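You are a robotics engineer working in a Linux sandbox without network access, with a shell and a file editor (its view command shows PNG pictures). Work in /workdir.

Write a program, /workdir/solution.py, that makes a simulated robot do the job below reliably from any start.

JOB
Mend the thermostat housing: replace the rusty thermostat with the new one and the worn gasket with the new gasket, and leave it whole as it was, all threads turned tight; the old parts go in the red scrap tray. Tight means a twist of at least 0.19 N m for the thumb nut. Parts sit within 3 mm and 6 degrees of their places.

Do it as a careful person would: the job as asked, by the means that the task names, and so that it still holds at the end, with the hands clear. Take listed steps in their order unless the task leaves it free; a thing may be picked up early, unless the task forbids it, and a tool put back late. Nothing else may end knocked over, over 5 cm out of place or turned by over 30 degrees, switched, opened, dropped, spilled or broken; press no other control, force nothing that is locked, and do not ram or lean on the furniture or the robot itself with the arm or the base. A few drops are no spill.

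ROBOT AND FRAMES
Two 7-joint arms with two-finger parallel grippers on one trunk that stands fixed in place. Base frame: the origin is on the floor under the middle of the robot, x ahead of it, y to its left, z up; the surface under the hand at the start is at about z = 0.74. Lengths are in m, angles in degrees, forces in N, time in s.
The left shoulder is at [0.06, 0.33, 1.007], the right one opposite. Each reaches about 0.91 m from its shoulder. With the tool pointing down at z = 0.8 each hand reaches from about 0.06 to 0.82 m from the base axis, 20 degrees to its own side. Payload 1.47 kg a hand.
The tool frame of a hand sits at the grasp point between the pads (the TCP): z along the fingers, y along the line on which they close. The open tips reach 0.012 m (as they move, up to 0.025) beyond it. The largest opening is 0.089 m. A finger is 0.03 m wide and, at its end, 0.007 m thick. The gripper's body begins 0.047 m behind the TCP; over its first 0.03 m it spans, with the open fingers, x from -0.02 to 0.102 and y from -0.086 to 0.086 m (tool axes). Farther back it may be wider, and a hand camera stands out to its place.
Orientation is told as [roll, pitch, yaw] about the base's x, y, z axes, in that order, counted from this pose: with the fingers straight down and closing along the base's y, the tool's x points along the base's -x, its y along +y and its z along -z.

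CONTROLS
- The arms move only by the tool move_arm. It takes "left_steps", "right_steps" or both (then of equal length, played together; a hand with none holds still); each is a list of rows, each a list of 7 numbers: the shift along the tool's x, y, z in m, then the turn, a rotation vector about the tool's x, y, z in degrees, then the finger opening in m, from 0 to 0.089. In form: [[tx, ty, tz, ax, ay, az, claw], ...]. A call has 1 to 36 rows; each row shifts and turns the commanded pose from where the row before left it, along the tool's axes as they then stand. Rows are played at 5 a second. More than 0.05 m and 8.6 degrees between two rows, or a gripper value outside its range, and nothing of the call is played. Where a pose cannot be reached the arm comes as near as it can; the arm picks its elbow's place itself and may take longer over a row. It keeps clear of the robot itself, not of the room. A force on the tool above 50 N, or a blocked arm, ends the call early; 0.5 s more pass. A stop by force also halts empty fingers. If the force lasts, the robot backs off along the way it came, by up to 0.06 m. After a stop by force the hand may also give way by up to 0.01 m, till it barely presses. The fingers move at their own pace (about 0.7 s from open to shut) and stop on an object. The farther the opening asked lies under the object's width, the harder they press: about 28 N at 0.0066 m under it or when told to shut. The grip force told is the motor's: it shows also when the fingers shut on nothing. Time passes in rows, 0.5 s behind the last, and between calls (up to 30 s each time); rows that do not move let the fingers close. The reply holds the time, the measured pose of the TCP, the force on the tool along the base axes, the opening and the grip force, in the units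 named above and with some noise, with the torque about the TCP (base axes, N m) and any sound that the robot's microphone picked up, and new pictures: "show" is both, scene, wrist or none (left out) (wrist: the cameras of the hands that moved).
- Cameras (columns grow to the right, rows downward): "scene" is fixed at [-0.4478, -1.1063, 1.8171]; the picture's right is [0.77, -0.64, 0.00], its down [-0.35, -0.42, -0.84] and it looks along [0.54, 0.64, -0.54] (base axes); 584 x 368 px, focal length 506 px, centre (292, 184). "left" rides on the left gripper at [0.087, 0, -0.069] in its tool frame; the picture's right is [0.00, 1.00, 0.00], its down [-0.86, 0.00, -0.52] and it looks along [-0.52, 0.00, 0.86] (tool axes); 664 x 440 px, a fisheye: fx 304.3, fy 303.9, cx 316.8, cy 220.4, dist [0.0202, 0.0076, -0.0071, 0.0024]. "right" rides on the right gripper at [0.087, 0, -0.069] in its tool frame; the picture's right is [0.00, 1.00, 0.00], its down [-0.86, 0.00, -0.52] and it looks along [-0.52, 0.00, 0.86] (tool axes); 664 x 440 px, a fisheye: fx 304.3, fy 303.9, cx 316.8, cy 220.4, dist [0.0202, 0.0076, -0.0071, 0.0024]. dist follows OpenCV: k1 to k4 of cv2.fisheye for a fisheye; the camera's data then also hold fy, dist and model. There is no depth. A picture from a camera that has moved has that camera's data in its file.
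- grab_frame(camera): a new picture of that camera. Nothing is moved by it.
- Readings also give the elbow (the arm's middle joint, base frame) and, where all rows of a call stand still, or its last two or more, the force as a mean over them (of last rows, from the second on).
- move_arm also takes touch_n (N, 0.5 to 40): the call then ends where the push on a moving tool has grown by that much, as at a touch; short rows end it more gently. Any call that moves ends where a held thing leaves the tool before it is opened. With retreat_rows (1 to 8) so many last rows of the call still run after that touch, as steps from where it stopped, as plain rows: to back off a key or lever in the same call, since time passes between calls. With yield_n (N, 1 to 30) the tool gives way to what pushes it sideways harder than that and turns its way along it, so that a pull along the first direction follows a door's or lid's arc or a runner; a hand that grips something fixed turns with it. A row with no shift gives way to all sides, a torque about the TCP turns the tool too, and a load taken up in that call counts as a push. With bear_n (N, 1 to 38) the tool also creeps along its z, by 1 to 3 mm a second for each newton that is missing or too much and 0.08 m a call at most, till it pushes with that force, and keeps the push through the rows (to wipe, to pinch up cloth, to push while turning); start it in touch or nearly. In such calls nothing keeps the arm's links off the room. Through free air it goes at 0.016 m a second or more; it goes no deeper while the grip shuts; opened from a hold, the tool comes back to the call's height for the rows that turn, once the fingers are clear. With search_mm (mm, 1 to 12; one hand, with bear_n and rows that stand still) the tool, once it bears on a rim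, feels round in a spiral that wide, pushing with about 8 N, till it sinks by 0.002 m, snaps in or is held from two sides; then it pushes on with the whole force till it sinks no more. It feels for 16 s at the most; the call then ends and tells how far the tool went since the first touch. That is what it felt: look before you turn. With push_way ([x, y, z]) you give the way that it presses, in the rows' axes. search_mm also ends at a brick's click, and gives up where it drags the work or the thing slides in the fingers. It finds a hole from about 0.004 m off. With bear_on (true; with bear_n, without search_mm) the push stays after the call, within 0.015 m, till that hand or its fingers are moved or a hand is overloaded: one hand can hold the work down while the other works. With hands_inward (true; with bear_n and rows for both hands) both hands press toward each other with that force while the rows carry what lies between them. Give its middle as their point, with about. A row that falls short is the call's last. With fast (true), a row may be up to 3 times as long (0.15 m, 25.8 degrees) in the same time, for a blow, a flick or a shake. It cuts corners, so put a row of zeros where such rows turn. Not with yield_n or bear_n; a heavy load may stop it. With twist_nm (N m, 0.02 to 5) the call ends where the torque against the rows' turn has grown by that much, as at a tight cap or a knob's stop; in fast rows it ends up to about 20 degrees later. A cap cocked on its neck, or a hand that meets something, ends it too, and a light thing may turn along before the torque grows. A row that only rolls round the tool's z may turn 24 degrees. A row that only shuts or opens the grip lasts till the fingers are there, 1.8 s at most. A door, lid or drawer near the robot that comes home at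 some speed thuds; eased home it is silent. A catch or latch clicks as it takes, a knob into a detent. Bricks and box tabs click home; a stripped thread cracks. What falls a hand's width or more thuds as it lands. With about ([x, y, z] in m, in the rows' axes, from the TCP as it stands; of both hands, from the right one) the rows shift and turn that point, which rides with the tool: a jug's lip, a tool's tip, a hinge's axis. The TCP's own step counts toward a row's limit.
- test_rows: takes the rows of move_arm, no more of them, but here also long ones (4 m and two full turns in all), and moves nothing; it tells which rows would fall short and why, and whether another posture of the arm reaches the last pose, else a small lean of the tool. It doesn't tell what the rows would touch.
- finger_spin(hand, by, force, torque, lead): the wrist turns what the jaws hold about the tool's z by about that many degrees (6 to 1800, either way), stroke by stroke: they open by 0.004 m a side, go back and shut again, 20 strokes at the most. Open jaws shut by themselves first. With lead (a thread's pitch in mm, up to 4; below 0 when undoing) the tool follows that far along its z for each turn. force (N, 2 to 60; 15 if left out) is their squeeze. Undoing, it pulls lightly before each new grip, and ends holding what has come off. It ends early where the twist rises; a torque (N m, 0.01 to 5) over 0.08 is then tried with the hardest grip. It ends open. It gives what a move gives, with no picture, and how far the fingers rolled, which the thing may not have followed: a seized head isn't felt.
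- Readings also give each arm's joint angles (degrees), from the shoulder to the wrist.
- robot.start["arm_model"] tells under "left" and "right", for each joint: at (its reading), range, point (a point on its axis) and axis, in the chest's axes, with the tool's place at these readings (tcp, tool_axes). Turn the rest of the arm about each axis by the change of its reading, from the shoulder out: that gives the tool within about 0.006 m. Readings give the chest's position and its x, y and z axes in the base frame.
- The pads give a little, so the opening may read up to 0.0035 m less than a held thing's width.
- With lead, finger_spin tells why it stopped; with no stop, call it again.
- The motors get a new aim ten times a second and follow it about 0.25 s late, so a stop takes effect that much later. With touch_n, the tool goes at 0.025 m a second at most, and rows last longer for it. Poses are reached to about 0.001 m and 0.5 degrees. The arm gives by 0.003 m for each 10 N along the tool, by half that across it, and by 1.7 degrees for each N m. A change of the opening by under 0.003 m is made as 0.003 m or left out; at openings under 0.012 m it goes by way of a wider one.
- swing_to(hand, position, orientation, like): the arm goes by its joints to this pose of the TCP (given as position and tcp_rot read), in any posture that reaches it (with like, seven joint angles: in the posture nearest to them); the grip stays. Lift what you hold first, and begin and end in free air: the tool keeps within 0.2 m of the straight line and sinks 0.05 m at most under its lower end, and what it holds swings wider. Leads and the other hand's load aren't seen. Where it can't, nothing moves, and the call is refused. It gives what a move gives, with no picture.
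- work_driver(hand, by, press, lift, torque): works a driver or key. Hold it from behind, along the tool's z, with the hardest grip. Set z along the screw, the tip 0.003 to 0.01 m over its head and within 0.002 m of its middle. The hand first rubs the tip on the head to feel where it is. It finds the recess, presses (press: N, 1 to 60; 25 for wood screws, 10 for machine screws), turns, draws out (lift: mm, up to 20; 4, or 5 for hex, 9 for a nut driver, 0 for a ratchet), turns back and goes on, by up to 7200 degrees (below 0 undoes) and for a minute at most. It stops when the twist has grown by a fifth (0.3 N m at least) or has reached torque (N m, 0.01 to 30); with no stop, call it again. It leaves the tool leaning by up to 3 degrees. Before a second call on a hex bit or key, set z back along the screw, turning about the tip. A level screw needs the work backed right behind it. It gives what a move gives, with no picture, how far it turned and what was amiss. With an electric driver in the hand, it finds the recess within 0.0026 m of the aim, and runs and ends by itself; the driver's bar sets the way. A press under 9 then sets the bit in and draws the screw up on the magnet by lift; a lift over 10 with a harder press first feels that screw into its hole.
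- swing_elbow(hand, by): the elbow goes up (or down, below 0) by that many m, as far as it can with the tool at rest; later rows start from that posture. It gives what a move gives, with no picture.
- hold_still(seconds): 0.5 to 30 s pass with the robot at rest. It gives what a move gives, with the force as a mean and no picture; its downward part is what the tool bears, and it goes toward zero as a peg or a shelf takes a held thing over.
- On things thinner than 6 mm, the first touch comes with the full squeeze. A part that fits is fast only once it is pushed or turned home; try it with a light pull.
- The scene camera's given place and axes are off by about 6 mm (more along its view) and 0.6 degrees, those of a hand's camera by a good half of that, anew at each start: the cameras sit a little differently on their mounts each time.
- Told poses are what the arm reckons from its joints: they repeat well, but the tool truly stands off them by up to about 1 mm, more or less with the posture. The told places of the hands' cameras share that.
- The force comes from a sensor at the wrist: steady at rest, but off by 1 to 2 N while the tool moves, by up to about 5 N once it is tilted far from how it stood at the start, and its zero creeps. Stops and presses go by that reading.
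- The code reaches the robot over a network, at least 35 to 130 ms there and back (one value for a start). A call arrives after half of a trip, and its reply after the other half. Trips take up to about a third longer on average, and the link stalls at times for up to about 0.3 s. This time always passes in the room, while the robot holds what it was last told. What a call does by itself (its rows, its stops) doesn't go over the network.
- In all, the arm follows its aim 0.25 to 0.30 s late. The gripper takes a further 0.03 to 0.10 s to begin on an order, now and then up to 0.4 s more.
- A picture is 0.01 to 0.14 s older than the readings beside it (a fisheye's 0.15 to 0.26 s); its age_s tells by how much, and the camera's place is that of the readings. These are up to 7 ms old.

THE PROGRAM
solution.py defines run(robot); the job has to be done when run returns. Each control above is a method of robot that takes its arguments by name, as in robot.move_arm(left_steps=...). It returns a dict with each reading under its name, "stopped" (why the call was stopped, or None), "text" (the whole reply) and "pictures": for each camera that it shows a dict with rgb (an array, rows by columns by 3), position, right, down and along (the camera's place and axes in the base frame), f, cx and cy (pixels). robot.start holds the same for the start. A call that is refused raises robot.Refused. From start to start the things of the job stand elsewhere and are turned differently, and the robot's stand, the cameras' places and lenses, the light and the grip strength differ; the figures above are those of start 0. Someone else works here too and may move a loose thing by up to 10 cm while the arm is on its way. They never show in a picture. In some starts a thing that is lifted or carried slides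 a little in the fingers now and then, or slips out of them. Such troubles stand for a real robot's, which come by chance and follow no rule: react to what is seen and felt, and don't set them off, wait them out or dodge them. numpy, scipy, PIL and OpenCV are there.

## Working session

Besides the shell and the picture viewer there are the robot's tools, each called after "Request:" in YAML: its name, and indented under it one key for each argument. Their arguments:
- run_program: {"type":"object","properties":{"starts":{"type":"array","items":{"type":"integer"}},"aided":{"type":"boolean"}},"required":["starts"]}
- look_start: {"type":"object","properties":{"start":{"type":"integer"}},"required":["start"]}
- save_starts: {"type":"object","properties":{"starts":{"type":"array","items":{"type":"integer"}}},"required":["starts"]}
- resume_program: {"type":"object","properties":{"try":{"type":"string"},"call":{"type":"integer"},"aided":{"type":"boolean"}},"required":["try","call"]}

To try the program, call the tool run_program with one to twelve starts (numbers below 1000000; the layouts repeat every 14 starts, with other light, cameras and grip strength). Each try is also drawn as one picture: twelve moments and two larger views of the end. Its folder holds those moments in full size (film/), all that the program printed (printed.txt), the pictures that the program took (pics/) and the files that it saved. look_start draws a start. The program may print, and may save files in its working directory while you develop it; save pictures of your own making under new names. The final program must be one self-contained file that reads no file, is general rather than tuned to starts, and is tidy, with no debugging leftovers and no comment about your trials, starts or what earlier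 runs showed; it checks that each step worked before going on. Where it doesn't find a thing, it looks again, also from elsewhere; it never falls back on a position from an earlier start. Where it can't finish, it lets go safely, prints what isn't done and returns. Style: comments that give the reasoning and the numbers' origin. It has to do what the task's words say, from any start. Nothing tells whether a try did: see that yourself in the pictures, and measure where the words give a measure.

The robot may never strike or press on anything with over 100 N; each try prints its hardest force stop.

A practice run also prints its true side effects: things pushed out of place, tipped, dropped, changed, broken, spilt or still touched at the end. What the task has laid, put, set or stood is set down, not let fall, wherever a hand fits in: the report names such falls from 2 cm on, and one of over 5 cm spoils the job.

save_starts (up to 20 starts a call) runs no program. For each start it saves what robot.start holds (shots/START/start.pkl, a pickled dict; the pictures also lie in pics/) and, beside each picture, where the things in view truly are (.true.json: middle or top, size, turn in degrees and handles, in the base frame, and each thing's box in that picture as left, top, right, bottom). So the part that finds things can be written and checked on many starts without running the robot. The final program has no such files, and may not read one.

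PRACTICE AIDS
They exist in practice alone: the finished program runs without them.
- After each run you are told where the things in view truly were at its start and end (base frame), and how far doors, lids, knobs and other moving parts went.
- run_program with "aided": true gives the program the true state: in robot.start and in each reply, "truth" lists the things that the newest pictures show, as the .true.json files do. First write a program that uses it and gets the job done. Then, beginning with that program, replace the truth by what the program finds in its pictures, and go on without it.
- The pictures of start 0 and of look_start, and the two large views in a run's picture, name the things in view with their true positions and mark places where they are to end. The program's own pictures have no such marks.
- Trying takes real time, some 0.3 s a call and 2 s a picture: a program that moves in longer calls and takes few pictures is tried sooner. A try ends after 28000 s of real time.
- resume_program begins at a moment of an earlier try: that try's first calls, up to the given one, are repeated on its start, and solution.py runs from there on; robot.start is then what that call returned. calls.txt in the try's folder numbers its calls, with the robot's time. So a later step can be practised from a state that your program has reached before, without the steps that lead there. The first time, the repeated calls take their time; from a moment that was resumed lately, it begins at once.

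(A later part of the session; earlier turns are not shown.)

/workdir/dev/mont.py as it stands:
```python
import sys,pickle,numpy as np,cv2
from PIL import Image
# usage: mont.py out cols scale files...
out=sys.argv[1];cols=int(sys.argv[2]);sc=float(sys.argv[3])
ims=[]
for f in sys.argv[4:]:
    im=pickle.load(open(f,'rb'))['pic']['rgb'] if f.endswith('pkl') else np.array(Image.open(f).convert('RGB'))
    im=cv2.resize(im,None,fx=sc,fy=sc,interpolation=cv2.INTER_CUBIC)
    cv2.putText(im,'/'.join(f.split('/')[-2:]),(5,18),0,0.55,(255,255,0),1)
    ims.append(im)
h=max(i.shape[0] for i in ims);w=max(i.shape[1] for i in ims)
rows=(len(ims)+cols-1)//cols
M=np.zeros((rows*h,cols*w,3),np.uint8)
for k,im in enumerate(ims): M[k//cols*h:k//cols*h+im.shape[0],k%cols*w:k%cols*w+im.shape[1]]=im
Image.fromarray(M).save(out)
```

```bash
cd /workdir/runs/008_start0; cut -c1-420 printed.txt; tail -15 calls.txt;  python3 ../../dev/mont.py /tmp/a.png 3 1 g0.pkl g2.pkl g4.pkl g5.pkl g6.pkl g7.pkl o1.pkl o3.pkl o5.pkl n0.pkl n3.pkl n4.pkl
```

```text
go left [0.35 0.33 1.  ] [ 0.  0. 90.] err [-1.   0.4 -0.5] [ 0.   0.  -0.3] F [-0.3, -0.8, 0.2] w 0.0889  J [4.0, -37.7, -3.2, 144.4, -2.1, 73.2, -88.3] wr [ 0.321 90.   ] 605.5
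elbow [23.5, -41.0, -26.3, 134.2, -17.0, 84.0, -175.2] [-0.0742, -0.414, 1.2592] [0.3503, -0.4003, 1.0503] None 606.5
go right [ 0.5135 -0.391   0.83  ] [  0.   0. -60.] err [ 0.4  0.1 -0.4] [ 0.   0.  -0.1] F [-0.2, 0.2, -0.3] w 0.0339  J [26.3, 11.7, -34.3, 129.7, 10.1, 41.0, -134.9] wr [  0.388 307.661] 608.9
go right [ 0.5135 -0.391   0.7665] [  0.   0. -60.] err [ 0.4 -0.9 -0.1] [ 0.  -0.1 -0.1] F [-0.3, 0.4, -0.4] w 0.0339  J [21.7, 20.9, -28.6, 130.8, 18.8, 32.1, -141.3] wr [  0.382 307.661] 612.1
grip right 0.0 0.0178 27.9 [-0.1, 0.3, -0.3] None
   T new gasket [0.487, -0.345, 0.746] -150.0 0 [0.74, 0.752]
   T water outlet [0.423, 0.272, 0.787] -60.0 0 [0.74, 0.835]
go right [ 0.5135 -0.391   0.88  ] [  0.   0. -60.] err [ 0.  -0.3 -0.4] [ 0.   0.  -0.1] F [-0.2, 0.4, -1.0] w 0.0178  J [25.3, 5.0, -33.4, 127.3, 3.7, 48.5, -130.4] wr [  0.4   307.661] 615.2
   T new gasket [0.487, -0.344, 0.859] -150.0 0 [0.853, 0.865]
   T water outlet [0.423, 0.272, 0.787] -60.0 0 [0.74, 0.835]
go right [0.592 0.12  0.88 ] [  0.   0. 180.] err [ 0.3  0.1 -0.4] [-0.1 -0.1 -0. ] F [-0.2, 0.5, -0.7] w 0.0178  J [51.9, 57.3, -26.5, 48.2, 22.4, 78.3, 32.0] wr [  0.632 139.773] 619.0
   T new gasket [0.646, 0.12, 0.858] 90.0 0 [0.852, 0.865]
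   T water outlet [0.423, 0.272, 0.787] -60.0 0 [0.74, 0.835]
go right [0.592 0.12  0.858] [  0.   0. 180.] err [-0.3 -0.2 -0.9] [ 0.  -0.1  0.2] F [-0.1, 0.1, -0.7] w 0.0178  J [52.5, 57.5, -26.1, 51.6, 22.5, 74.8, 31.4] wr [  0.628 139.773] 620.5
   T new gasket [0.645, 0.12, 0.837] 90.0 0 [0.831, 0.843]
   T water outlet [0.423, 0.272, 0.787] -60.0 0 [0.74, 0.835]
go right [0.592 0.12  0.825] [  0.   0. 180.] err [-0.3  0.   5.5] [-0.1 -0.2  0.2] F [-0.1, 0.0, -0.1] w 0.0178 stopped in row 30 (right hand): the force on the tool changed by as mu J [52.7, 58.8, -25.5, 53.9, 22.7, 71.4, 31.1] wr [  0.624 139.773] 627.1
   T new gasket [0.646, 0.12, 0.81] 90.0 0 [0.804, 0.816]
   T water outlet [0.423, 0.272, 0.787] -60.0 0 [0.74, 0.835]
grip right 0.03 0.0304 0.0 [-0.1, 0.2, -0.5] None
go right [0.5917 0.12   0.8805] [ 1.000e-01  2.000e-01 -1.798e+02] err [ 0.   0.2 -0. ] [0. 0. 0.] F [-0.2, 0.5, -1.2] w 0.0304  J [51.5, 56.9, -25.4, 48.6, 21.4, 78.0, 32.2] wr [  0.632 139.92 ] 629.1
   T new gasket [0.646, 0.12, 0.81] 90.0 0 [0.804, 0.816]
   T water outlet [0.423, 0.272, 0.787] -60.0 0 [0.74, 0.835]
go right [ 0.35 -0.33  1.  ] [  0.   0. -90.] err [-1.3  0.  -0.4] [ 0.1 -0.  -0.1] F [-0.5, -0.2, -0.3] w 0.0304  J [47.2, -48.2, -35.3, 143.0, -25.8, 80.4, -63.4] wr [  0.321 270.   ] 632.5
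elbow [4.0, -37.2, -3.2, 143.9, -2.2, 73.4, -88.2] [-0.0751, 0.3421, 1.2721] [0.3507, 0.3305, 1.0008] None 633.4
go left [0.42 0.27 0.88] [ 0.  0. 30.] err [0.3 0.3 0.2] [ 0.3  0.5 -0.5] F [-0.3, -0.7, 0.2] w 0.0549  J [20.0, -12.7, -10.5, 145.5, -3.3, 47.6, -138.4] wr [ 0.313 39.462] 635.6
go left [0.4205 0.2705 0.805 ] [ 0.  0. 30.] err [-0.1  0.5  0.8] [ 0.2  0.4 -0.3] F [-0.5, -0.5, 0.4] w 0.0549  J [20.3, -1.9, -11.0, 149.7, -0.9, 32.6, -140.2] wr [ 0.293 39.372] 639.3
grip left 0.02 0.0339 27.9 [-1.5, -1.1, 0.7] None
   T new gasket [0.646, 0.12, 0.81] 90.0 0 [0.804, 0.816]
   T water outlet [0.423, 0.273, 0.787] -61.0 0 [0.74, 0.835]
go left [0.4205 0.2705 0.92  ] [ 0.  0. 30.] err [-0.4 -0.1  0.4] [ 0.1  0.2 -0.3] F [-0.5, -0.7, -2.1] w 0.0339  J [19.8, -17.0, -9.9, 142.1, -3.7, 54.9, -137.9] wr [ 0.331 39.372] 641.9
go left [0.648 0.12  0.92 ] [0. 0. 0.] err [-0.5 -1.1  0. ] [ 0.1  0.4 -0.4] F [-0.1, -0.7, -1.6] w 0.0339  J [22.2, 33.0, -3.4, 79.2, 2.0, 68.3, -161.7] wr [ 0.571 19.654] 643.8
   T new gasket [0.646, 0.12, 0.81] 90.0 0 [0.804, 0.816]
   T water outlet [0.65, 0.119, 0.901] -91.0 0 [0.853, 0.949]
go left [0.648 0.12  0.897] [0. 0. 0.] err [-0.4 -1.3 -0.6] [ 0.1  0.3 -0.3] F [-0.7, -0.8, -1.9] w 0.0339  J [22.0, 34.0, -3.0, 81.4, 1.9, 65.0, -161.7] wr [ 0.565 19.654] 645.1
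   T new gasket [0.646, 0.12, 0.81] 90.0 0 [0.804, 0.816]
   T water outlet [0.651, 0.119, 0.878] -91.0 0 [0.831, 0.926]
go left [0.648 0.12  0.868] [0. 0. 0.] err [-1.2 -0.9  6.1] [ 0.   0.2 -0.3] F [-0.6, -0.5, -1.8] w 0.0339 stopped in row 26 (left hand): the force on the tool changed by as muc J [21.8, 34.9, -2.7, 83.8, 1.8, 61.5, -161.6] wr [ 0.559 19.654] 650.8
   T new gasket [0.646, 0.12, 0.81] 90.0 0 [0.804, 0.816]
   T water outlet [0.65, 0.119, 0.856] -90.0 0 [0.808, 0.904]
grip left 0.055 0.0553 0.1 [-0.3, -0.7, 0.2] None
go left [0.648 0.12  0.95 ] [ 0.   0.2 -0.3] err [ 0.3 -0.1  0.3] [-0.  -0.1 -0. ] F [-0.6, -0.3, 0.0] w 0.0553  J [21.0, 31.9, -1.9, 75.9, 1.1, 72.3, -161.3] wr [ 0.581 19.348] 653.1
   T new gasket [0.646, 0.12, 0.81] 90.0 0 [0.804, 0.816]
   T water outlet [0.65, 0.12, 0.855] -91.0 0 [0.808, 0.903]
go left [0.48   0.1995 0.95  ] [  0.   0. -90.] err [ 0.5 -0.7  0. ] [ 0.2 -0.2  0.2] F [-0.3, -0.8, 0.2] w 0.0403  J [40.8, -4.9, -22.8, 124.9, -2.5, 59.6, 109.5] wr [  0.41  287.261] 660.5
go left [0.48   0.1995 0.84  ] [  0.   0. -90.] err [1.  0.9 0.6] [ 0.3 -0.1  0.1] F [-0.4, -0.3, 0.7] w 0.0403  J [39.3, 5.9, -22.2, 133.2, 3.0, 41.4, 105.1] wr [  0.372 287.261] 661.7
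go left [0.48   0.1995 0.786 ] [  0.   0. -90.] err [ 0.3  0.5 -0.2] [ 0.3 -0.1 -0. ] F [-0.2, -0.4, 0.3] w 0.0403  J [44.0, 14.3, -26.1, 134.8, 11.0, 32.7, 99.3] wr [  0.365 287.261] 664.5
grip left 0.0 0.0259 27.5 [-0.5, -0.4, 1.1] None
   T thumb nut [0.481, 0.2, 0.756] 67.0 1 [0.74, 0.772]
   T thumb nut [0.48, 0.119, 0.756] -165.0 0 [0.74, 0.772]
go left [0.48   0.1995 0.92  ] [  0.   0. -90.] err [0.4 0.3 0.3] [ 0.3 -0.1 -0. ] F [-0.2, -0.5, -0.3] w 0.0259  J [45.6, -2.8, -27.9, 127.9, -2.0, 54.7, 108.8] wr [  0.397 287.261] 667.1
go left [0.645 0.174 0.92 ] [  0.   0. -30.] err [ 0.3 -1.2 -0.1] [ 0.2 -0.1  0.1] F [-0.4, -0.8, -0.2] w 0.0259  J [38.5, 32.1, -30.8, 85.5, 16.9, 67.1, 155.0] wr [  0.553 344.931] 669.3
   T thumb nut [0.646, 0.173, 0.89] 127.0 1 [0.874, 0.906]
   T thumb nut [0.48, 0.119, 0.756] -165.0 0 [0.74, 0.772]
go left [0.645 0.174 0.88 ] [  0.   0. -30.] err [ 0.2  0.3 -0.1] [ 0.2 -0.  -0.1] F [-0.2, -0.6, -0.1] w 0.0259  J [39.6, 34.6, -31.7, 89.0, 19.5, 62.0, 153.2] wr [  0.543 344.931] 670.9
   T thumb nut [0.646, 0.174, 0.85] 127.0 1 [0.834, 0.866]
   T thumb nut [0.48, 0.119, 0.756] -165.0 0 [0.74, 0.772]
go left [0.645 0.174 0.88 ] [  0.   0. -30.] err [0.4 0.  0.1] [ 0.2 -0.1 -0.1] F [-0.1, -0.7, -0.3] w 0.0259  J [39.6, 34.6, -31.6, 89.0, 19.5, 62.0, 153.2] wr [  0.543 344.931] 671.8
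128.55909085273743
go left [0.645 0.174 0.86 ] [  0.   0. -30.] err [-0.6  0.4 11.5] [ 0.2 -0.  -0.1] F [-0.6, -0.2, 0.5] w 0.0259 stopped in row 10 (left hand): the force on the tool changed by as muc J [39.5, 35.0, -31.4, 89.7, 19.8, 60.9, 152.9] wr [  0.539 344.931] 674.3
   T thumb nut [0.645, 0.174, 0.841] 127.0 0 [0.825, 0.857]
   T thumb nut [0.48, 0.119, 0.756] -165.0 0 [0.74, 0.772]
go left [0.6444 0.1744 0.87  ] [  0.2   0.1 -30.1] err [ 0.1 -0.1  1.5] [-0.   0.   0.1] F [-3.6, 0.7, 3.0] w 0.0259  J [39.4, 35.1, -31.4, 89.6, 19.8, 61.0, 153.0] wr [  0.54  344.859] 675.1
hold err [ 0.1 -0.1  1.5] [-0.   0.   0.1] [-3.54, 0.68, 2.8] [0.06, 0.03, 0.0]
{'stopped': None, 't': 677.2, 'left_position': [0.6448, 0.1745, 0.8713], 'left_tcp_rot': [0.1, 0.3, -78.0], 'left_force': [-4.3, 1.1, 2.7], 'left_torque': [0.08, -0.12, 0.04], 'left_width': 0.0259, 'left_gripper_force': 28.4, 'left_joint angles': [32.8, 33.2, -22.6, 89.9, 13.7, 59.8, 108.6], "left joints allow a turn about the tool's z of": [320.0, -80.0]}
   T thumb nut [0.645, 0.174, 0.841] 79.0 0 [0.825, 0.857]
   T thumb nut [0.48, 0.119, 0.756] -165.0 0 [0.74, 0.772]
{'stopped': None, 't': 678.2, 'left_position': [0.645, 0.1743, 0.8713], 'left_tcp_rot': [0.1, 0.3, -125.7], 'left_force': [-3.6, 0.8, 2.0], 'left_torque': [0.1, -0.07, 0.03], 'left_width': 0.0259, 'left_gripper_force': 27.7, 'left_joint angles': [26.0, 31.8, -13.8, 90.3, 8.2, 58.7, 64.2], "left joints allow a turn about the tool's z of": [270.0, -130.0]}
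   T thumb nut [0.645, 0.174, 0.841] 31.0 0 [0.825, 0.857]
   T thumb nut [0.48, 0.119, 0.756] -165.0 0 [0.74, 0.772]
{'stopped': None, 't': 679.2, 'left_position': [0.6451, 0.174, 0.871], 'left_tcp_rot': [-0.1, 0.3, -174.1], 'left_force': [-0.9, 0.0, 2.4], 'left_torque': [0.07, -0.02, 0.0], 'left_width': 0.0259, 'left_gripper_force': 27.1, 'left_joint angles': [19.0, 31.1, -5.0, 90.5, 2.8, 58.2, 19.1], "left joints allow a turn about the tool's z of": [220.0, -180.0]}
   T thumb nut [0.645, 0.174, 0.841] -17.0 0 [0.825, 0.857]
   T thumb nut [0.48, 0.119, 0.756] -165.0 0 [0.74, 0.772]
go left [0.6451 0.174  0.874 ] [-1.000e-01  3.000e-01 -1.741e+02] err [ 0.   0.  -2.9] [-0.1 -0.   0.1] F [1.5, -1.0, -3.3] w 0.0259  J [19.0, 31.1, -5.0, 90.6, 2.9, 58.1, 19.2] wr [  0.541 200.874] 679.9
hold err [ 0.   0.  -2.9] [ 0.  -0.   0.1] [0.87, -0.81, -4.07] [0.06, -0.06, -0.02]
   T thumb nut [0.645, 0.174, 0.841] -17.0 0 [0.825, 0.857]
   T thumb nut [0.48, 0.119, 0.756] -165.0 0 [0.74, 0.772]
144.23446106910706
220 667.1 s move_arm
221 669.3 s move_arm
222 669.3 s grab_frame
223 670.9 s move_arm
224 671.0 s grab_frame
225 671.8 s move_arm
226 674.3 s move_arm
227 674.3 s grab_frame
228 675.1 s move_arm
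229 676.2 s hold_still
230 677.2 s move_arm
231 678.2 s move_arm
232 679.2 s move_arm
233 679.9 s move_arm
234 681.0 s hold_still
```

View /tmp/a.png

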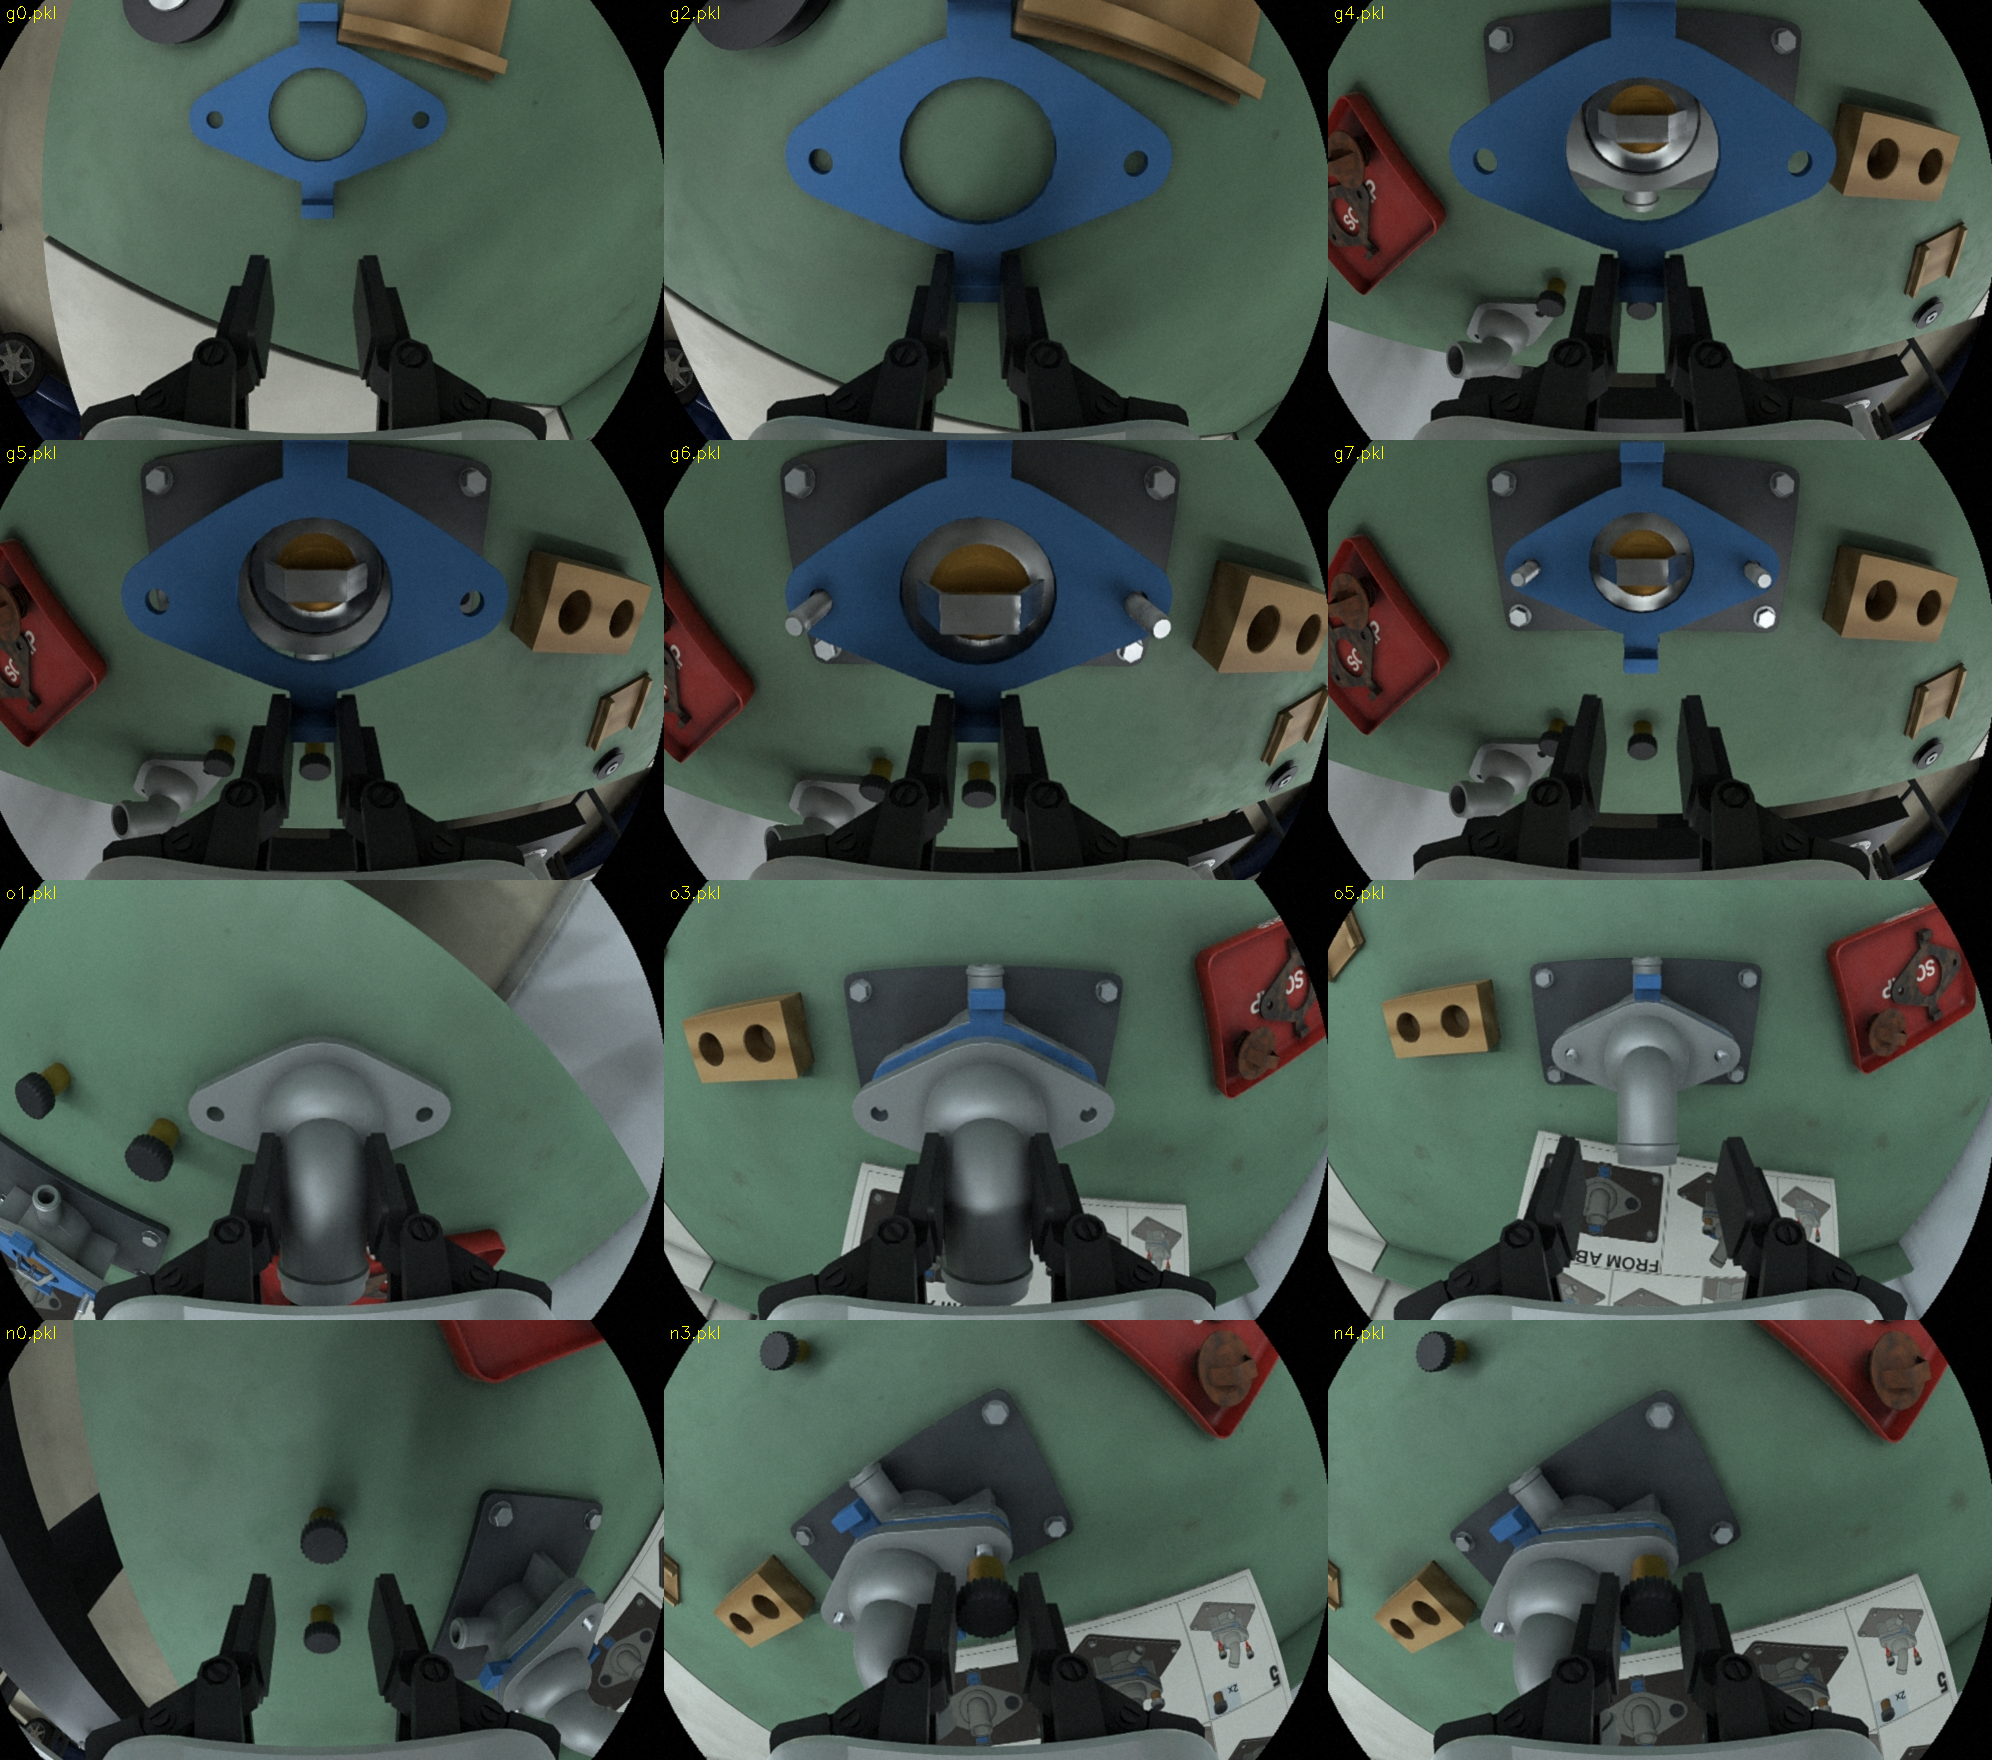

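```bash
cd /workdir; ls; ls dev runs shots shots/0 shots/0/pics; cat dev/base.py; cat dev/geo.py
```

```text
dev
pics
runs
shots
solution.py
start0
dev:
base.py
geo.py
maps.py
mont.py

runs:
002_start0
003_start0
004_start0
005_start0
006_start0
007_start0
008_start0

shots:
0
1
10
11
12
13
2
3
4
5
6
7
8
9

shots/0:
pics
start.pkl

shots/0/pics:
000_left.json
000_left.png
000_left.true.json
000_right.json
000_right.png
000_right.true.json
000_scene.json
000_scene.png
000_scene.true.json
import numpy as np, cv2, pickle, time
from scipy.spatial.transform import Rotation as Rot
R0=np.diag([-1.,1.,-1.])
def rot(rpy): return Rot.from_euler('xyz',rpy,degrees=True).as_matrix()@R0
def rpy(R): return Rot.from_matrix(R@R0).as_euler('xyz',degrees=True)
def unit(v): v=np.asarray(v,float); return v/np.linalg.norm(v)
def rv2m(v): return Rot.from_rotvec(v,degrees=True).as_matrix()
def m2rv(R): return Rot.from_matrix(R).as_rotvec(degrees=True)
SH={'left':np.array([0.06,0.33,1.007]),'right':np.array([0.06,-0.33,1.007])}
def wrist(h,p,R):
    f=p-0.2468*R[:,2]; u=SH[h]-f; u=unit(u-R[:,2]*(u@R[:,2]))
    return np.linalg.norm(f+0.076*u-SH[h]), np.degrees(np.arctan2(u@R[:,1],u@R[:,0]))%360
class Bot:
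    def __init__(s,robot):
        s.r=robot; s.last=robot.start; s.n=0
        s.w={h:(0.089 if robot.start[h+'_width']>0.088 else max(0,robot.start[h+'_width']-(0.01 if robot.start[h+'_gripper_force']>5 else 0))) for h in('left','right')}
        s.rd=dict(robot.start); s.cmd={h:s.pose(h) for h in SH}
    def up(s,rep):
        s.last=rep; s.rd.update(rep); return rep
    def sync(s,h): s.cmd[h]=s.pose(h)
    def pose(s,h): return np.array(s.rd[h+'_position'],float),rot(s.rd[h+'_tcp_rot'])
    def rows(s,h,p,R,w,step=0.04,astep=8):
        p0,Ra=s.cmd[h]
        ax=np.cross(Ra[:,2],R[:,2]); sw=ax/(np.linalg.norm(ax)+1e-12)*np.degrees(np.arctan2(np.linalg.norm(ax),Ra[:,2]@R[:,2]))
        tw=m2rv((rv2m(sw)@Ra).T@R)[2]
        j7=s.rd[h+'_joint angles'][6]*(1 if h=='left' else -1)+180
        w0=wrist(h,p0,Ra)[1]; w0+=360*round((j7-w0)/360)
        if abs(tw)>3 or np.linalg.norm(p-p0)>0.03:
            tw+=360*round((w0-wrist(h,p,R)[1]-tw)/360)
        n=max(1,int(np.ceil(max(np.linalg.norm(p-p0)/step,np.hypot(np.linalg.norm(sw),tw)/astep))))
        out=[];Rc=Ra
        for i in range(1,n+1):
            Rn=rv2m(sw*i/n)@Ra@rv2m([0,0,tw*i/n])
            out.append([*(Rc.T@((p-p0)/n)),*m2rv(Rc.T@Rn),w]); Rc=Rn
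        return [[float(v) for v in r] for r in out]
    def go(s,h,p,R=None,w=None,step=0.04,astep=8,quiet=False,**kw):
        p=np.array(p,float)
        if R is None: R=s.cmd[h][1]
        R=np.array(R,float)
        if R.shape==(3,): R=rot(R)
        if w is not None: s.w[h]=w
        rows=s.rows(h,p,R,s.w[h],step,astep)
        while rows:
            rep=s.up(s.r.move_arm(**{h+'_steps':rows[:36]},**kw)); rows=rows[36:]
            if rep['stopped']: break
        s.cmd[h]=(p,R)
        q,Q=s.pose(h)
        if not quiet: print('go',h,np.round(p,4),np.round(rpy(R),1),'err',np.round((q-p)*1000,1),np.round(m2rv(Q@R.T),1),'F',rep[h+'_force'],'w',rep[h+'_width'],(rep['stopped'] or '')[:70],'J',rep[h+'_joint angles'],'wr',np.round(wrist(h,p,R),3),rep['t'])
        if rep['stopped'] or 'bear_n' in kw: s.sync(h)
        elif np.linalg.norm(q-p)>0.004:
            print(rep['text']); s.sync(h); raise RuntimeError('short')
        return rep
    def fine(s,h,n=1):
        p,R=s.cmd[h]
        for i in range(n):
            s.sync(h); s.go(h,p,R)
    def grip(s,h,w):
        s.w[h]=w
        rep=s.up(s.r.move_arm(**{h+'_steps':[[0,0,0,0,0,0,w]]}))
        print('grip',h,w,rep[h+'_width'],rep[h+'_gripper_force'],rep[h+'_force'],rep['stopped'])
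        return rep
    def hold(s,h,t=0.5):
        rep=s.up(s.r.hold_still(seconds=t)); q,Q=s.pose(h); p,R=s.cmd[h]
        print('hold err',np.round((q-p)*1000,1),np.round(m2rv(Q@R.T),1),rep[h+'_mean force'],rep[h+'_torque'])
    def elbow(s,h,by=0.3):
        try: rep=s.up(s.r.swing_elbow(hand=h,by=by)); print('elbow',rep[h+'_joint angles'],rep[h+'_elbow'],rep[h+'_position'],rep['stopped'],rep['t'])
        except s.r.Refused as e: print('refused',e)
    def snap(s,h,name):
        rep=s.up(s.r.grab_frame(camera=h))
        pic=rep['pictures'][h]
        pickle.dump({'pic':pic,'truth':rep.get('truth'),'rd':{k:v for k,v in s.rd.items() if k!='pictures'}},open(f'{name}.pkl','wb'))
        return pic
def tr(b,names=('thumb nut',)):
    for t in b.last.get('truth',[]):
        if t['name'] in names: print('   T',t['name'],t.get('centre'),t['yaw'],t.get('tilt'),t.get('foot_top_z'))
def short(rep,h):
    o='right' if h=='left' else 'left'
    print({k:v for k,v in rep.items() if not k.startswith((o,'chest','text','truth','pictures')) and 'elbow' not in k})
import numpy as np, cv2, pickle, json
from PIL import Image
from scipy.spatial.transform import Rotation as Rot
class Cam:
    def __init__(s,pic):
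        s.rgb=pic['rgb']; s.p=np.array(pic['position'],float)
        s.R=np.array([pic['right'],pic['down'],pic['along']],float).T
        u,_,vt=np.linalg.svd(s.R); s.R=u@vt
        s.f=pic['f']; s.fy=pic.get('fy',s.f); s.cx=pic['cx']; s.cy=pic['cy']; s.k=pic.get('dist')
    def proj(s,P):
        Q=(np.asarray(P,float)-s.p)@s.R
        if s.k is None:
            return np.stack([s.cx+s.f*Q[...,0]/Q[...,2],s.cy+s.fy*Q[...,1]/Q[...,2]],-1)
        r=np.hypot(Q[...,0],Q[...,1])+1e-12; t=np.arctan2(r,Q[...,2]); k=s.k;t2=t*t
        td=t*(1+t2*(k[0]+t2*(k[1]+t2*(k[2]+t2*k[3]))))
        return np.stack([s.cx+s.f*td*Q[...,0]/r,s.cy+s.fy*td*Q[...,1]/r],-1)
    def ray(s,uv):
        uv=np.asarray(uv,float); x=(uv[...,0]-s.cx)/s.f; y=(uv[...,1]-s.cy)/s.fy
        if s.k is None:
            d=np.stack([x,y,np.ones_like(x)],-1); d/=np.linalg.norm(d,axis=-1,keepdims=True)
        else:
            td=np.hypot(x,y)+1e-12; t=td.copy();k=s.k
            for _ in range(8):
                t2=t*t; t=td/(1+t2*(k[0]+t2*(k[1]+t2*(k[2]+t2*k[3]))))
            d=np.stack([np.sin(t)*x/td,np.sin(t)*y/td,np.cos(t)],-1)
        return d@s.R.T
    def hit(s,uv,z):
        d=s.ray(uv); return s.p+d*((z-s.p[2])/d[...,2])[...,None]
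    def ortho(s,c,z,half,res,e1=(0,-1,0),e2=(-1,0,0)):
        n=int(round(half/res)); g=np.arange(-n,n+1)*res
        P=np.array([c[0],c[1],z])+g[None,:,None]*np.array(e1,float)+g[:,None,None]*np.array(e2,float)
        uv=s.proj(P).astype(np.float32)
        return cv2.remap(s.rgb,uv[...,0],uv[...,1],cv2.INTER_CUBIC)
def load(f):
    if f.endswith('pkl'): return Cam(pickle.load(open(f,'rb'))['pic'])
    d=json.load(open(f[:-4]+'.json')); d['rgb']=np.array(Image.open(f).convert('RGB')); return Cam(d)
def grid(im,res,step=0.01,gain=1.0):
    im=np.clip(im.astype(float)*gain,0,255).astype(np.uint8); n=im.shape[0]//2; o=im.copy()
    k=0
    while k*step/res<=n:
        for sg in(1,-1):
            x=int(round(n+sg*k*step/res)); col=(255,255,0) if k%5 else (255,0,0)
            cv2.line(o,(x,0),(x,2*n),col,1); cv2.line(o,(0,x),(2*n,x),col,1)
        k+=1
    return cv2.addWeighted(im,0.75,o,0.25,0)
def tri(cams,uvs):
    A=np.zeros((3,3));b=np.zeros(3)
    for c,uv in zip(cams,uvs):
        d=c.ray(np.array(uv,float)); M=np.eye(3)-np.outer(d,d); A+=M; b+=M@c.p
    return np.linalg.solve(A,b)
def save(f,im): Image.fromarray(im).save(f)
```

```bash
cd /workdir; cat solution.py | tail -60; cat shots/0/pics/*scene*.true.json | head -150
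```

```text
        p,R=s.cmd[h]
        for i in range(n):
            s.sync(h); s.go(h,p,R)
    def grip(s,h,w):
        s.w[h]=w
        rep=s.up(s.r.move_arm(**{h+'_steps':[[0,0,0,0,0,0,w]]}))
        print('grip',h,w,rep[h+'_width'],rep[h+'_gripper_force'],rep[h+'_force'],rep['stopped'])
        return rep
    def hold(s,h,t=0.5):
        rep=s.up(s.r.hold_still(seconds=t)); q,Q=s.pose(h); p,R=s.cmd[h]
        print('hold err',np.round((q-p)*1000,1),np.round(m2rv(Q@R.T),1),rep[h+'_mean force'],rep[h+'_torque'])
    def elbow(s,h,by=0.3):
        try: rep=s.up(s.r.swing_elbow(hand=h,by=by)); print('elbow',rep[h+'_joint angles'],rep[h+'_elbow'],rep[h+'_position'],rep['stopped'],rep['t'])
        except s.r.Refused as e: print('refused',e)
    def snap(s,h,name):
        rep=s.up(s.r.grab_frame(camera=h))
        pic=rep['pictures'][h]
        pickle.dump({'pic':pic,'truth':rep.get('truth'),'rd':{k:v for k,v in s.rd.items() if k!='pictures'}},open(f'{name}.pkl','wb'))
        return pic
def tr(b,names=('thumb nut',)):
    for t in b.last.get('truth',[]):
        if t['name'] in names: print('   T',t['name'],t.get('centre'),t['yaw'],t.get('tilt'),t.get('foot_top_z'))
def short(rep,h):
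    o='right' if h=='left' else 'left'
    print({k:v for k,v in rep.items() if not k.startswith((o,'chest','text','truth','pictures')) and 'elbow' not in k})
ALL=('new gasket','water outlet')
def run(robot):
    b=Bot(robot); t0=time.time()
    b.go('left',[0.35,0.33,1.0],[0,0,90])
    h='right'; b.elbow(h)
    b.go(h,[0.5135,-0.391,0.83],[0,0,-60],w=0.034); b.snap(h,'g0')
    b.go(h,[0.5135,-0.391,0.7665],touch_n=3); b.snap(h,'g1')
    b.grip(h,0.0); tr(b,ALL); b.snap(h,'g2')
    b.go(h,[0.5135,-0.391,0.88],step=0.02); b.snap(h,'g3'); tr(b,ALL)
    b.go(h,[0.592,0.12,0.88],[0,0,180]); b.snap(h,'g4'); tr(b,ALL)
    b.go(h,[0.592,0.12,0.858],step=0.01); b.snap(h,'g5'); tr(b,ALL)
    b.go(h,[0.592,0.12,0.825],touch_n=2,step=0.001); b.snap(h,'g6'); tr(b,ALL)
    b.grip(h,0.03); b.go(h,b.cmd[h][0]+[0,0,0.05]); b.snap(h,'g7'); tr(b,ALL)
    b.go(h,[0.35,-0.33,1.0],[0,0,-90])
    h='left'; b.elbow(h)
    b.go(h,[0.42,0.27,0.88],[0,0,30],w=0.055); b.snap(h,'o0')
    b.go(h,[0.4205,0.2705,0.805],touch_n=3); b.grip(h,0.02); b.snap(h,'o1'); tr(b,ALL)
    b.go(h,[0.4205,0.2705,0.92]); b.go(h,[0.648,0.12,0.92],[0,0,0]); b.snap(h,'o2'); tr(b,ALL)
    b.go(h,[0.648,0.12,0.897],step=0.01); b.snap(h,'o3'); tr(b,ALL)
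    b.go(h,[0.648,0.12,0.868],touch_n=4,step=0.001); b.snap(h,'o4'); tr(b,ALL)
    b.grip(h,0.055); b.go(h,[0.648,0.12,0.95]); b.snap(h,'o5'); tr(b,ALL)
    b.go(h,[0.48,0.1995,0.95],[0,0,270],w=0.04); b.go(h,[0.48,0.1995,0.84]); b.snap(h,'n0')
    b.go(h,[0.48,0.1995,0.786],touch_n=3); b.grip(h,0.0); b.snap(h,'n1'); tr(b)
    b.go(h,[0.48,0.1995,0.92]); b.go(h,[0.645,0.174,0.92],[0,0,330]); b.snap(h,'n2'); tr(b)
    b.go(h,[0.645,0.174,0.88],step=0.01); b.snap(h,'n3'); tr(b)
    b.go(h,[0.645,0.174,0.88])
    print(time.time()-t0)
    b.go(h,[0.645,0.174,0.86],touch_n=3,step=0.001); b.snap(h,'n4'); tr(b)
    def stroke(a,w,**kw):
        n=int(np.ceil(abs(a)/24))
        rep=b.up(robot.move_arm(**{h+'_steps':[[0,0,0,0,0,a/n,w]]*n},**kw)); short(rep,h); tr(b)
    p,R=b.cmd[h]; b.go(h,p-[0,0,0.0015]); b.hold(h)
    for i in range(3): stroke(48,0.0,twist_nm=0.2)
    b.sync(h); p,R=b.cmd[h]; b.go(h,p+[0,0,0.003]); b.hold(h); tr(b)
    print(time.time()-t0)
{"time_s": 0.0, "things": [{"name": "new thermostat", "centre": [0.439, -0.057, 0.763], "size": [0.054, 0.054, 0.047], "yaw": 178.0, "tilt": 0, "foot_top_z": [0.74, 0.787], "box": [282, 223, 298, 238]}, {"name": "new gasket", "centre": [0.487, -0.345, 0.746], "size": [0.138, 0.112, 0.012], "yaw": -150.0, "tilt": 0, "foot_top_z": [0.74, 0.752], "box": [343, 260, 380, 289]}, {"name": "water outlet", "centre": [0.65, 0.12, 0.855], "size": [0.138, 0.085, 0.095], "yaw": -90.0, "tilt": 0, "foot_top_z": [0.808, 0.903], "box": [289, 154, 315, 187]}, {"name": "thumb nut", "centre": [0.645, 0.174, 0.834], "size": [0.026, 0.026, 0.032], "yaw": -90.0, "tilt": 0, "foot_top_z": [0.818, 0.85], "box": [289, 162, 296, 172]}, {"name": "thumb nut", "centre": [0.645, 0.066, 0.834], "size": [0.026, 0.026, 0.032], "yaw": -90.0, "tilt": 0, "foot_top_z":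 [0.818, 0.85], "box": [308, 173, 315, 183]}, {"name": "worn gasket", "centre": [0.645, 0.12, 0.81], "size": [0.138, 0.112, 0.012], "yaw": -90.0, "tilt": 0, "foot_top_z": [0.804, 0.816], "box": [289, 171, 315, 187]}, {"name": "red scrap tray", "top": [0.567, 0.419, 0.744], "size": [0.214, 0.144], "yaw": -60.0}, {"name": "red scrap tray", "centre": [0.567, 0.419, 0.752], "size": [0.22, 0.15, 0.024], "yaw": -60.0, "tilt": 0, "foot_top_z": [0.74, 0.764]}, {"name": "ribbed board", "centre": [0.499, -0.25, 0.748], "size": [0.09, 0.084, 0.016], "yaw": -69.0, "tilt": 0, "foot_top_z": [0.74, 0.756], "box": [324, 243, 360, 269]}, {"name": "drilled block", "centre": [0.625, -0.09, 0.756], "size": [0.124, 0.064, 0.032], "yaw": -90.0, "tilt": 0, "foot_top_z": [0.74, 0.772], "box": [318, 202, 355, 232]}]}
```

```bash
cd /workdir; cat dev/mont.py; cat dev/maps.py; python dev/mont.py /tmp/m.png 2 1.3 shots/0/pics/000_scene.png shots/10/pics/000_scene.png shots/0/pics/000_left.png shots/0/pics/000_right.png
```

```text
import sys,pickle,numpy as np,cv2
from PIL import Image
# usage: mont.py out cols scale files...
out=sys.argv[1];cols=int(sys.argv[2]);sc=float(sys.argv[3])
ims=[]
for f in sys.argv[4:]:
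    im=pickle.load(open(f,'rb'))['pic']['rgb'] if f.endswith('pkl') else np.array(Image.open(f).convert('RGB'))
    im=cv2.resize(im,None,fx=sc,fy=sc,interpolation=cv2.INTER_CUBIC)
    cv2.putText(im,'/'.join(f.split('/')[-2:]),(5,18),0,0.55,(255,255,0),1)
    ims.append(im)
h=max(i.shape[0] for i in ims);w=max(i.shape[1] for i in ims)
rows=(len(ims)+cols-1)//cols
M=np.zeros((rows*h,cols*w,3),np.uint8)
for k,im in enumerate(ims): M[k//cols*h:k//cols*h+im.shape[0],k%cols*w:k%cols*w+im.shape[1]]=im
Image.fromarray(M).save(out)
from geo import *
import json
ims=[]
for i in range(14):
    s=pickle.load(open(f'../shots/{i}/start.pkl','rb'))
    H=[t for t in json.load(open(f'../shots/{i}/pics/000_left.true.json'))['things'] if t['name']=='worn gasket'][0]['centre']
    res=0.0025
    l=Cam(s['pictures']['left']).ortho(H,0.74,0.8,res); r=Cam(s['pictures']['right']).ortho(H,0.74,0.8,res)
    n=l.shape[0]//2
    im=np.hstack([l[:,:n+40],r[:,n+40:]])
    im=grid(im,res,0.1,1.2)
    for y in(0.33,-0.33):
        cv2.circle(im,(int(n-(y-H[1])/res),int(n-(0.06-H[0])/res)),int(0.72/res),(255,255,255),1)
    im=im[n-170:n+170]
    cv2.putText(im,f'{i} {H[:2]}',(5,18),0,0.6,(255,255,0),2)
    ims.append(im)
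ims.append(ims[0]*0)
save('/tmp/a.png',np.vstack([np.hstack(ims[k:k+3]) for k in range(0,15,3)]))
```

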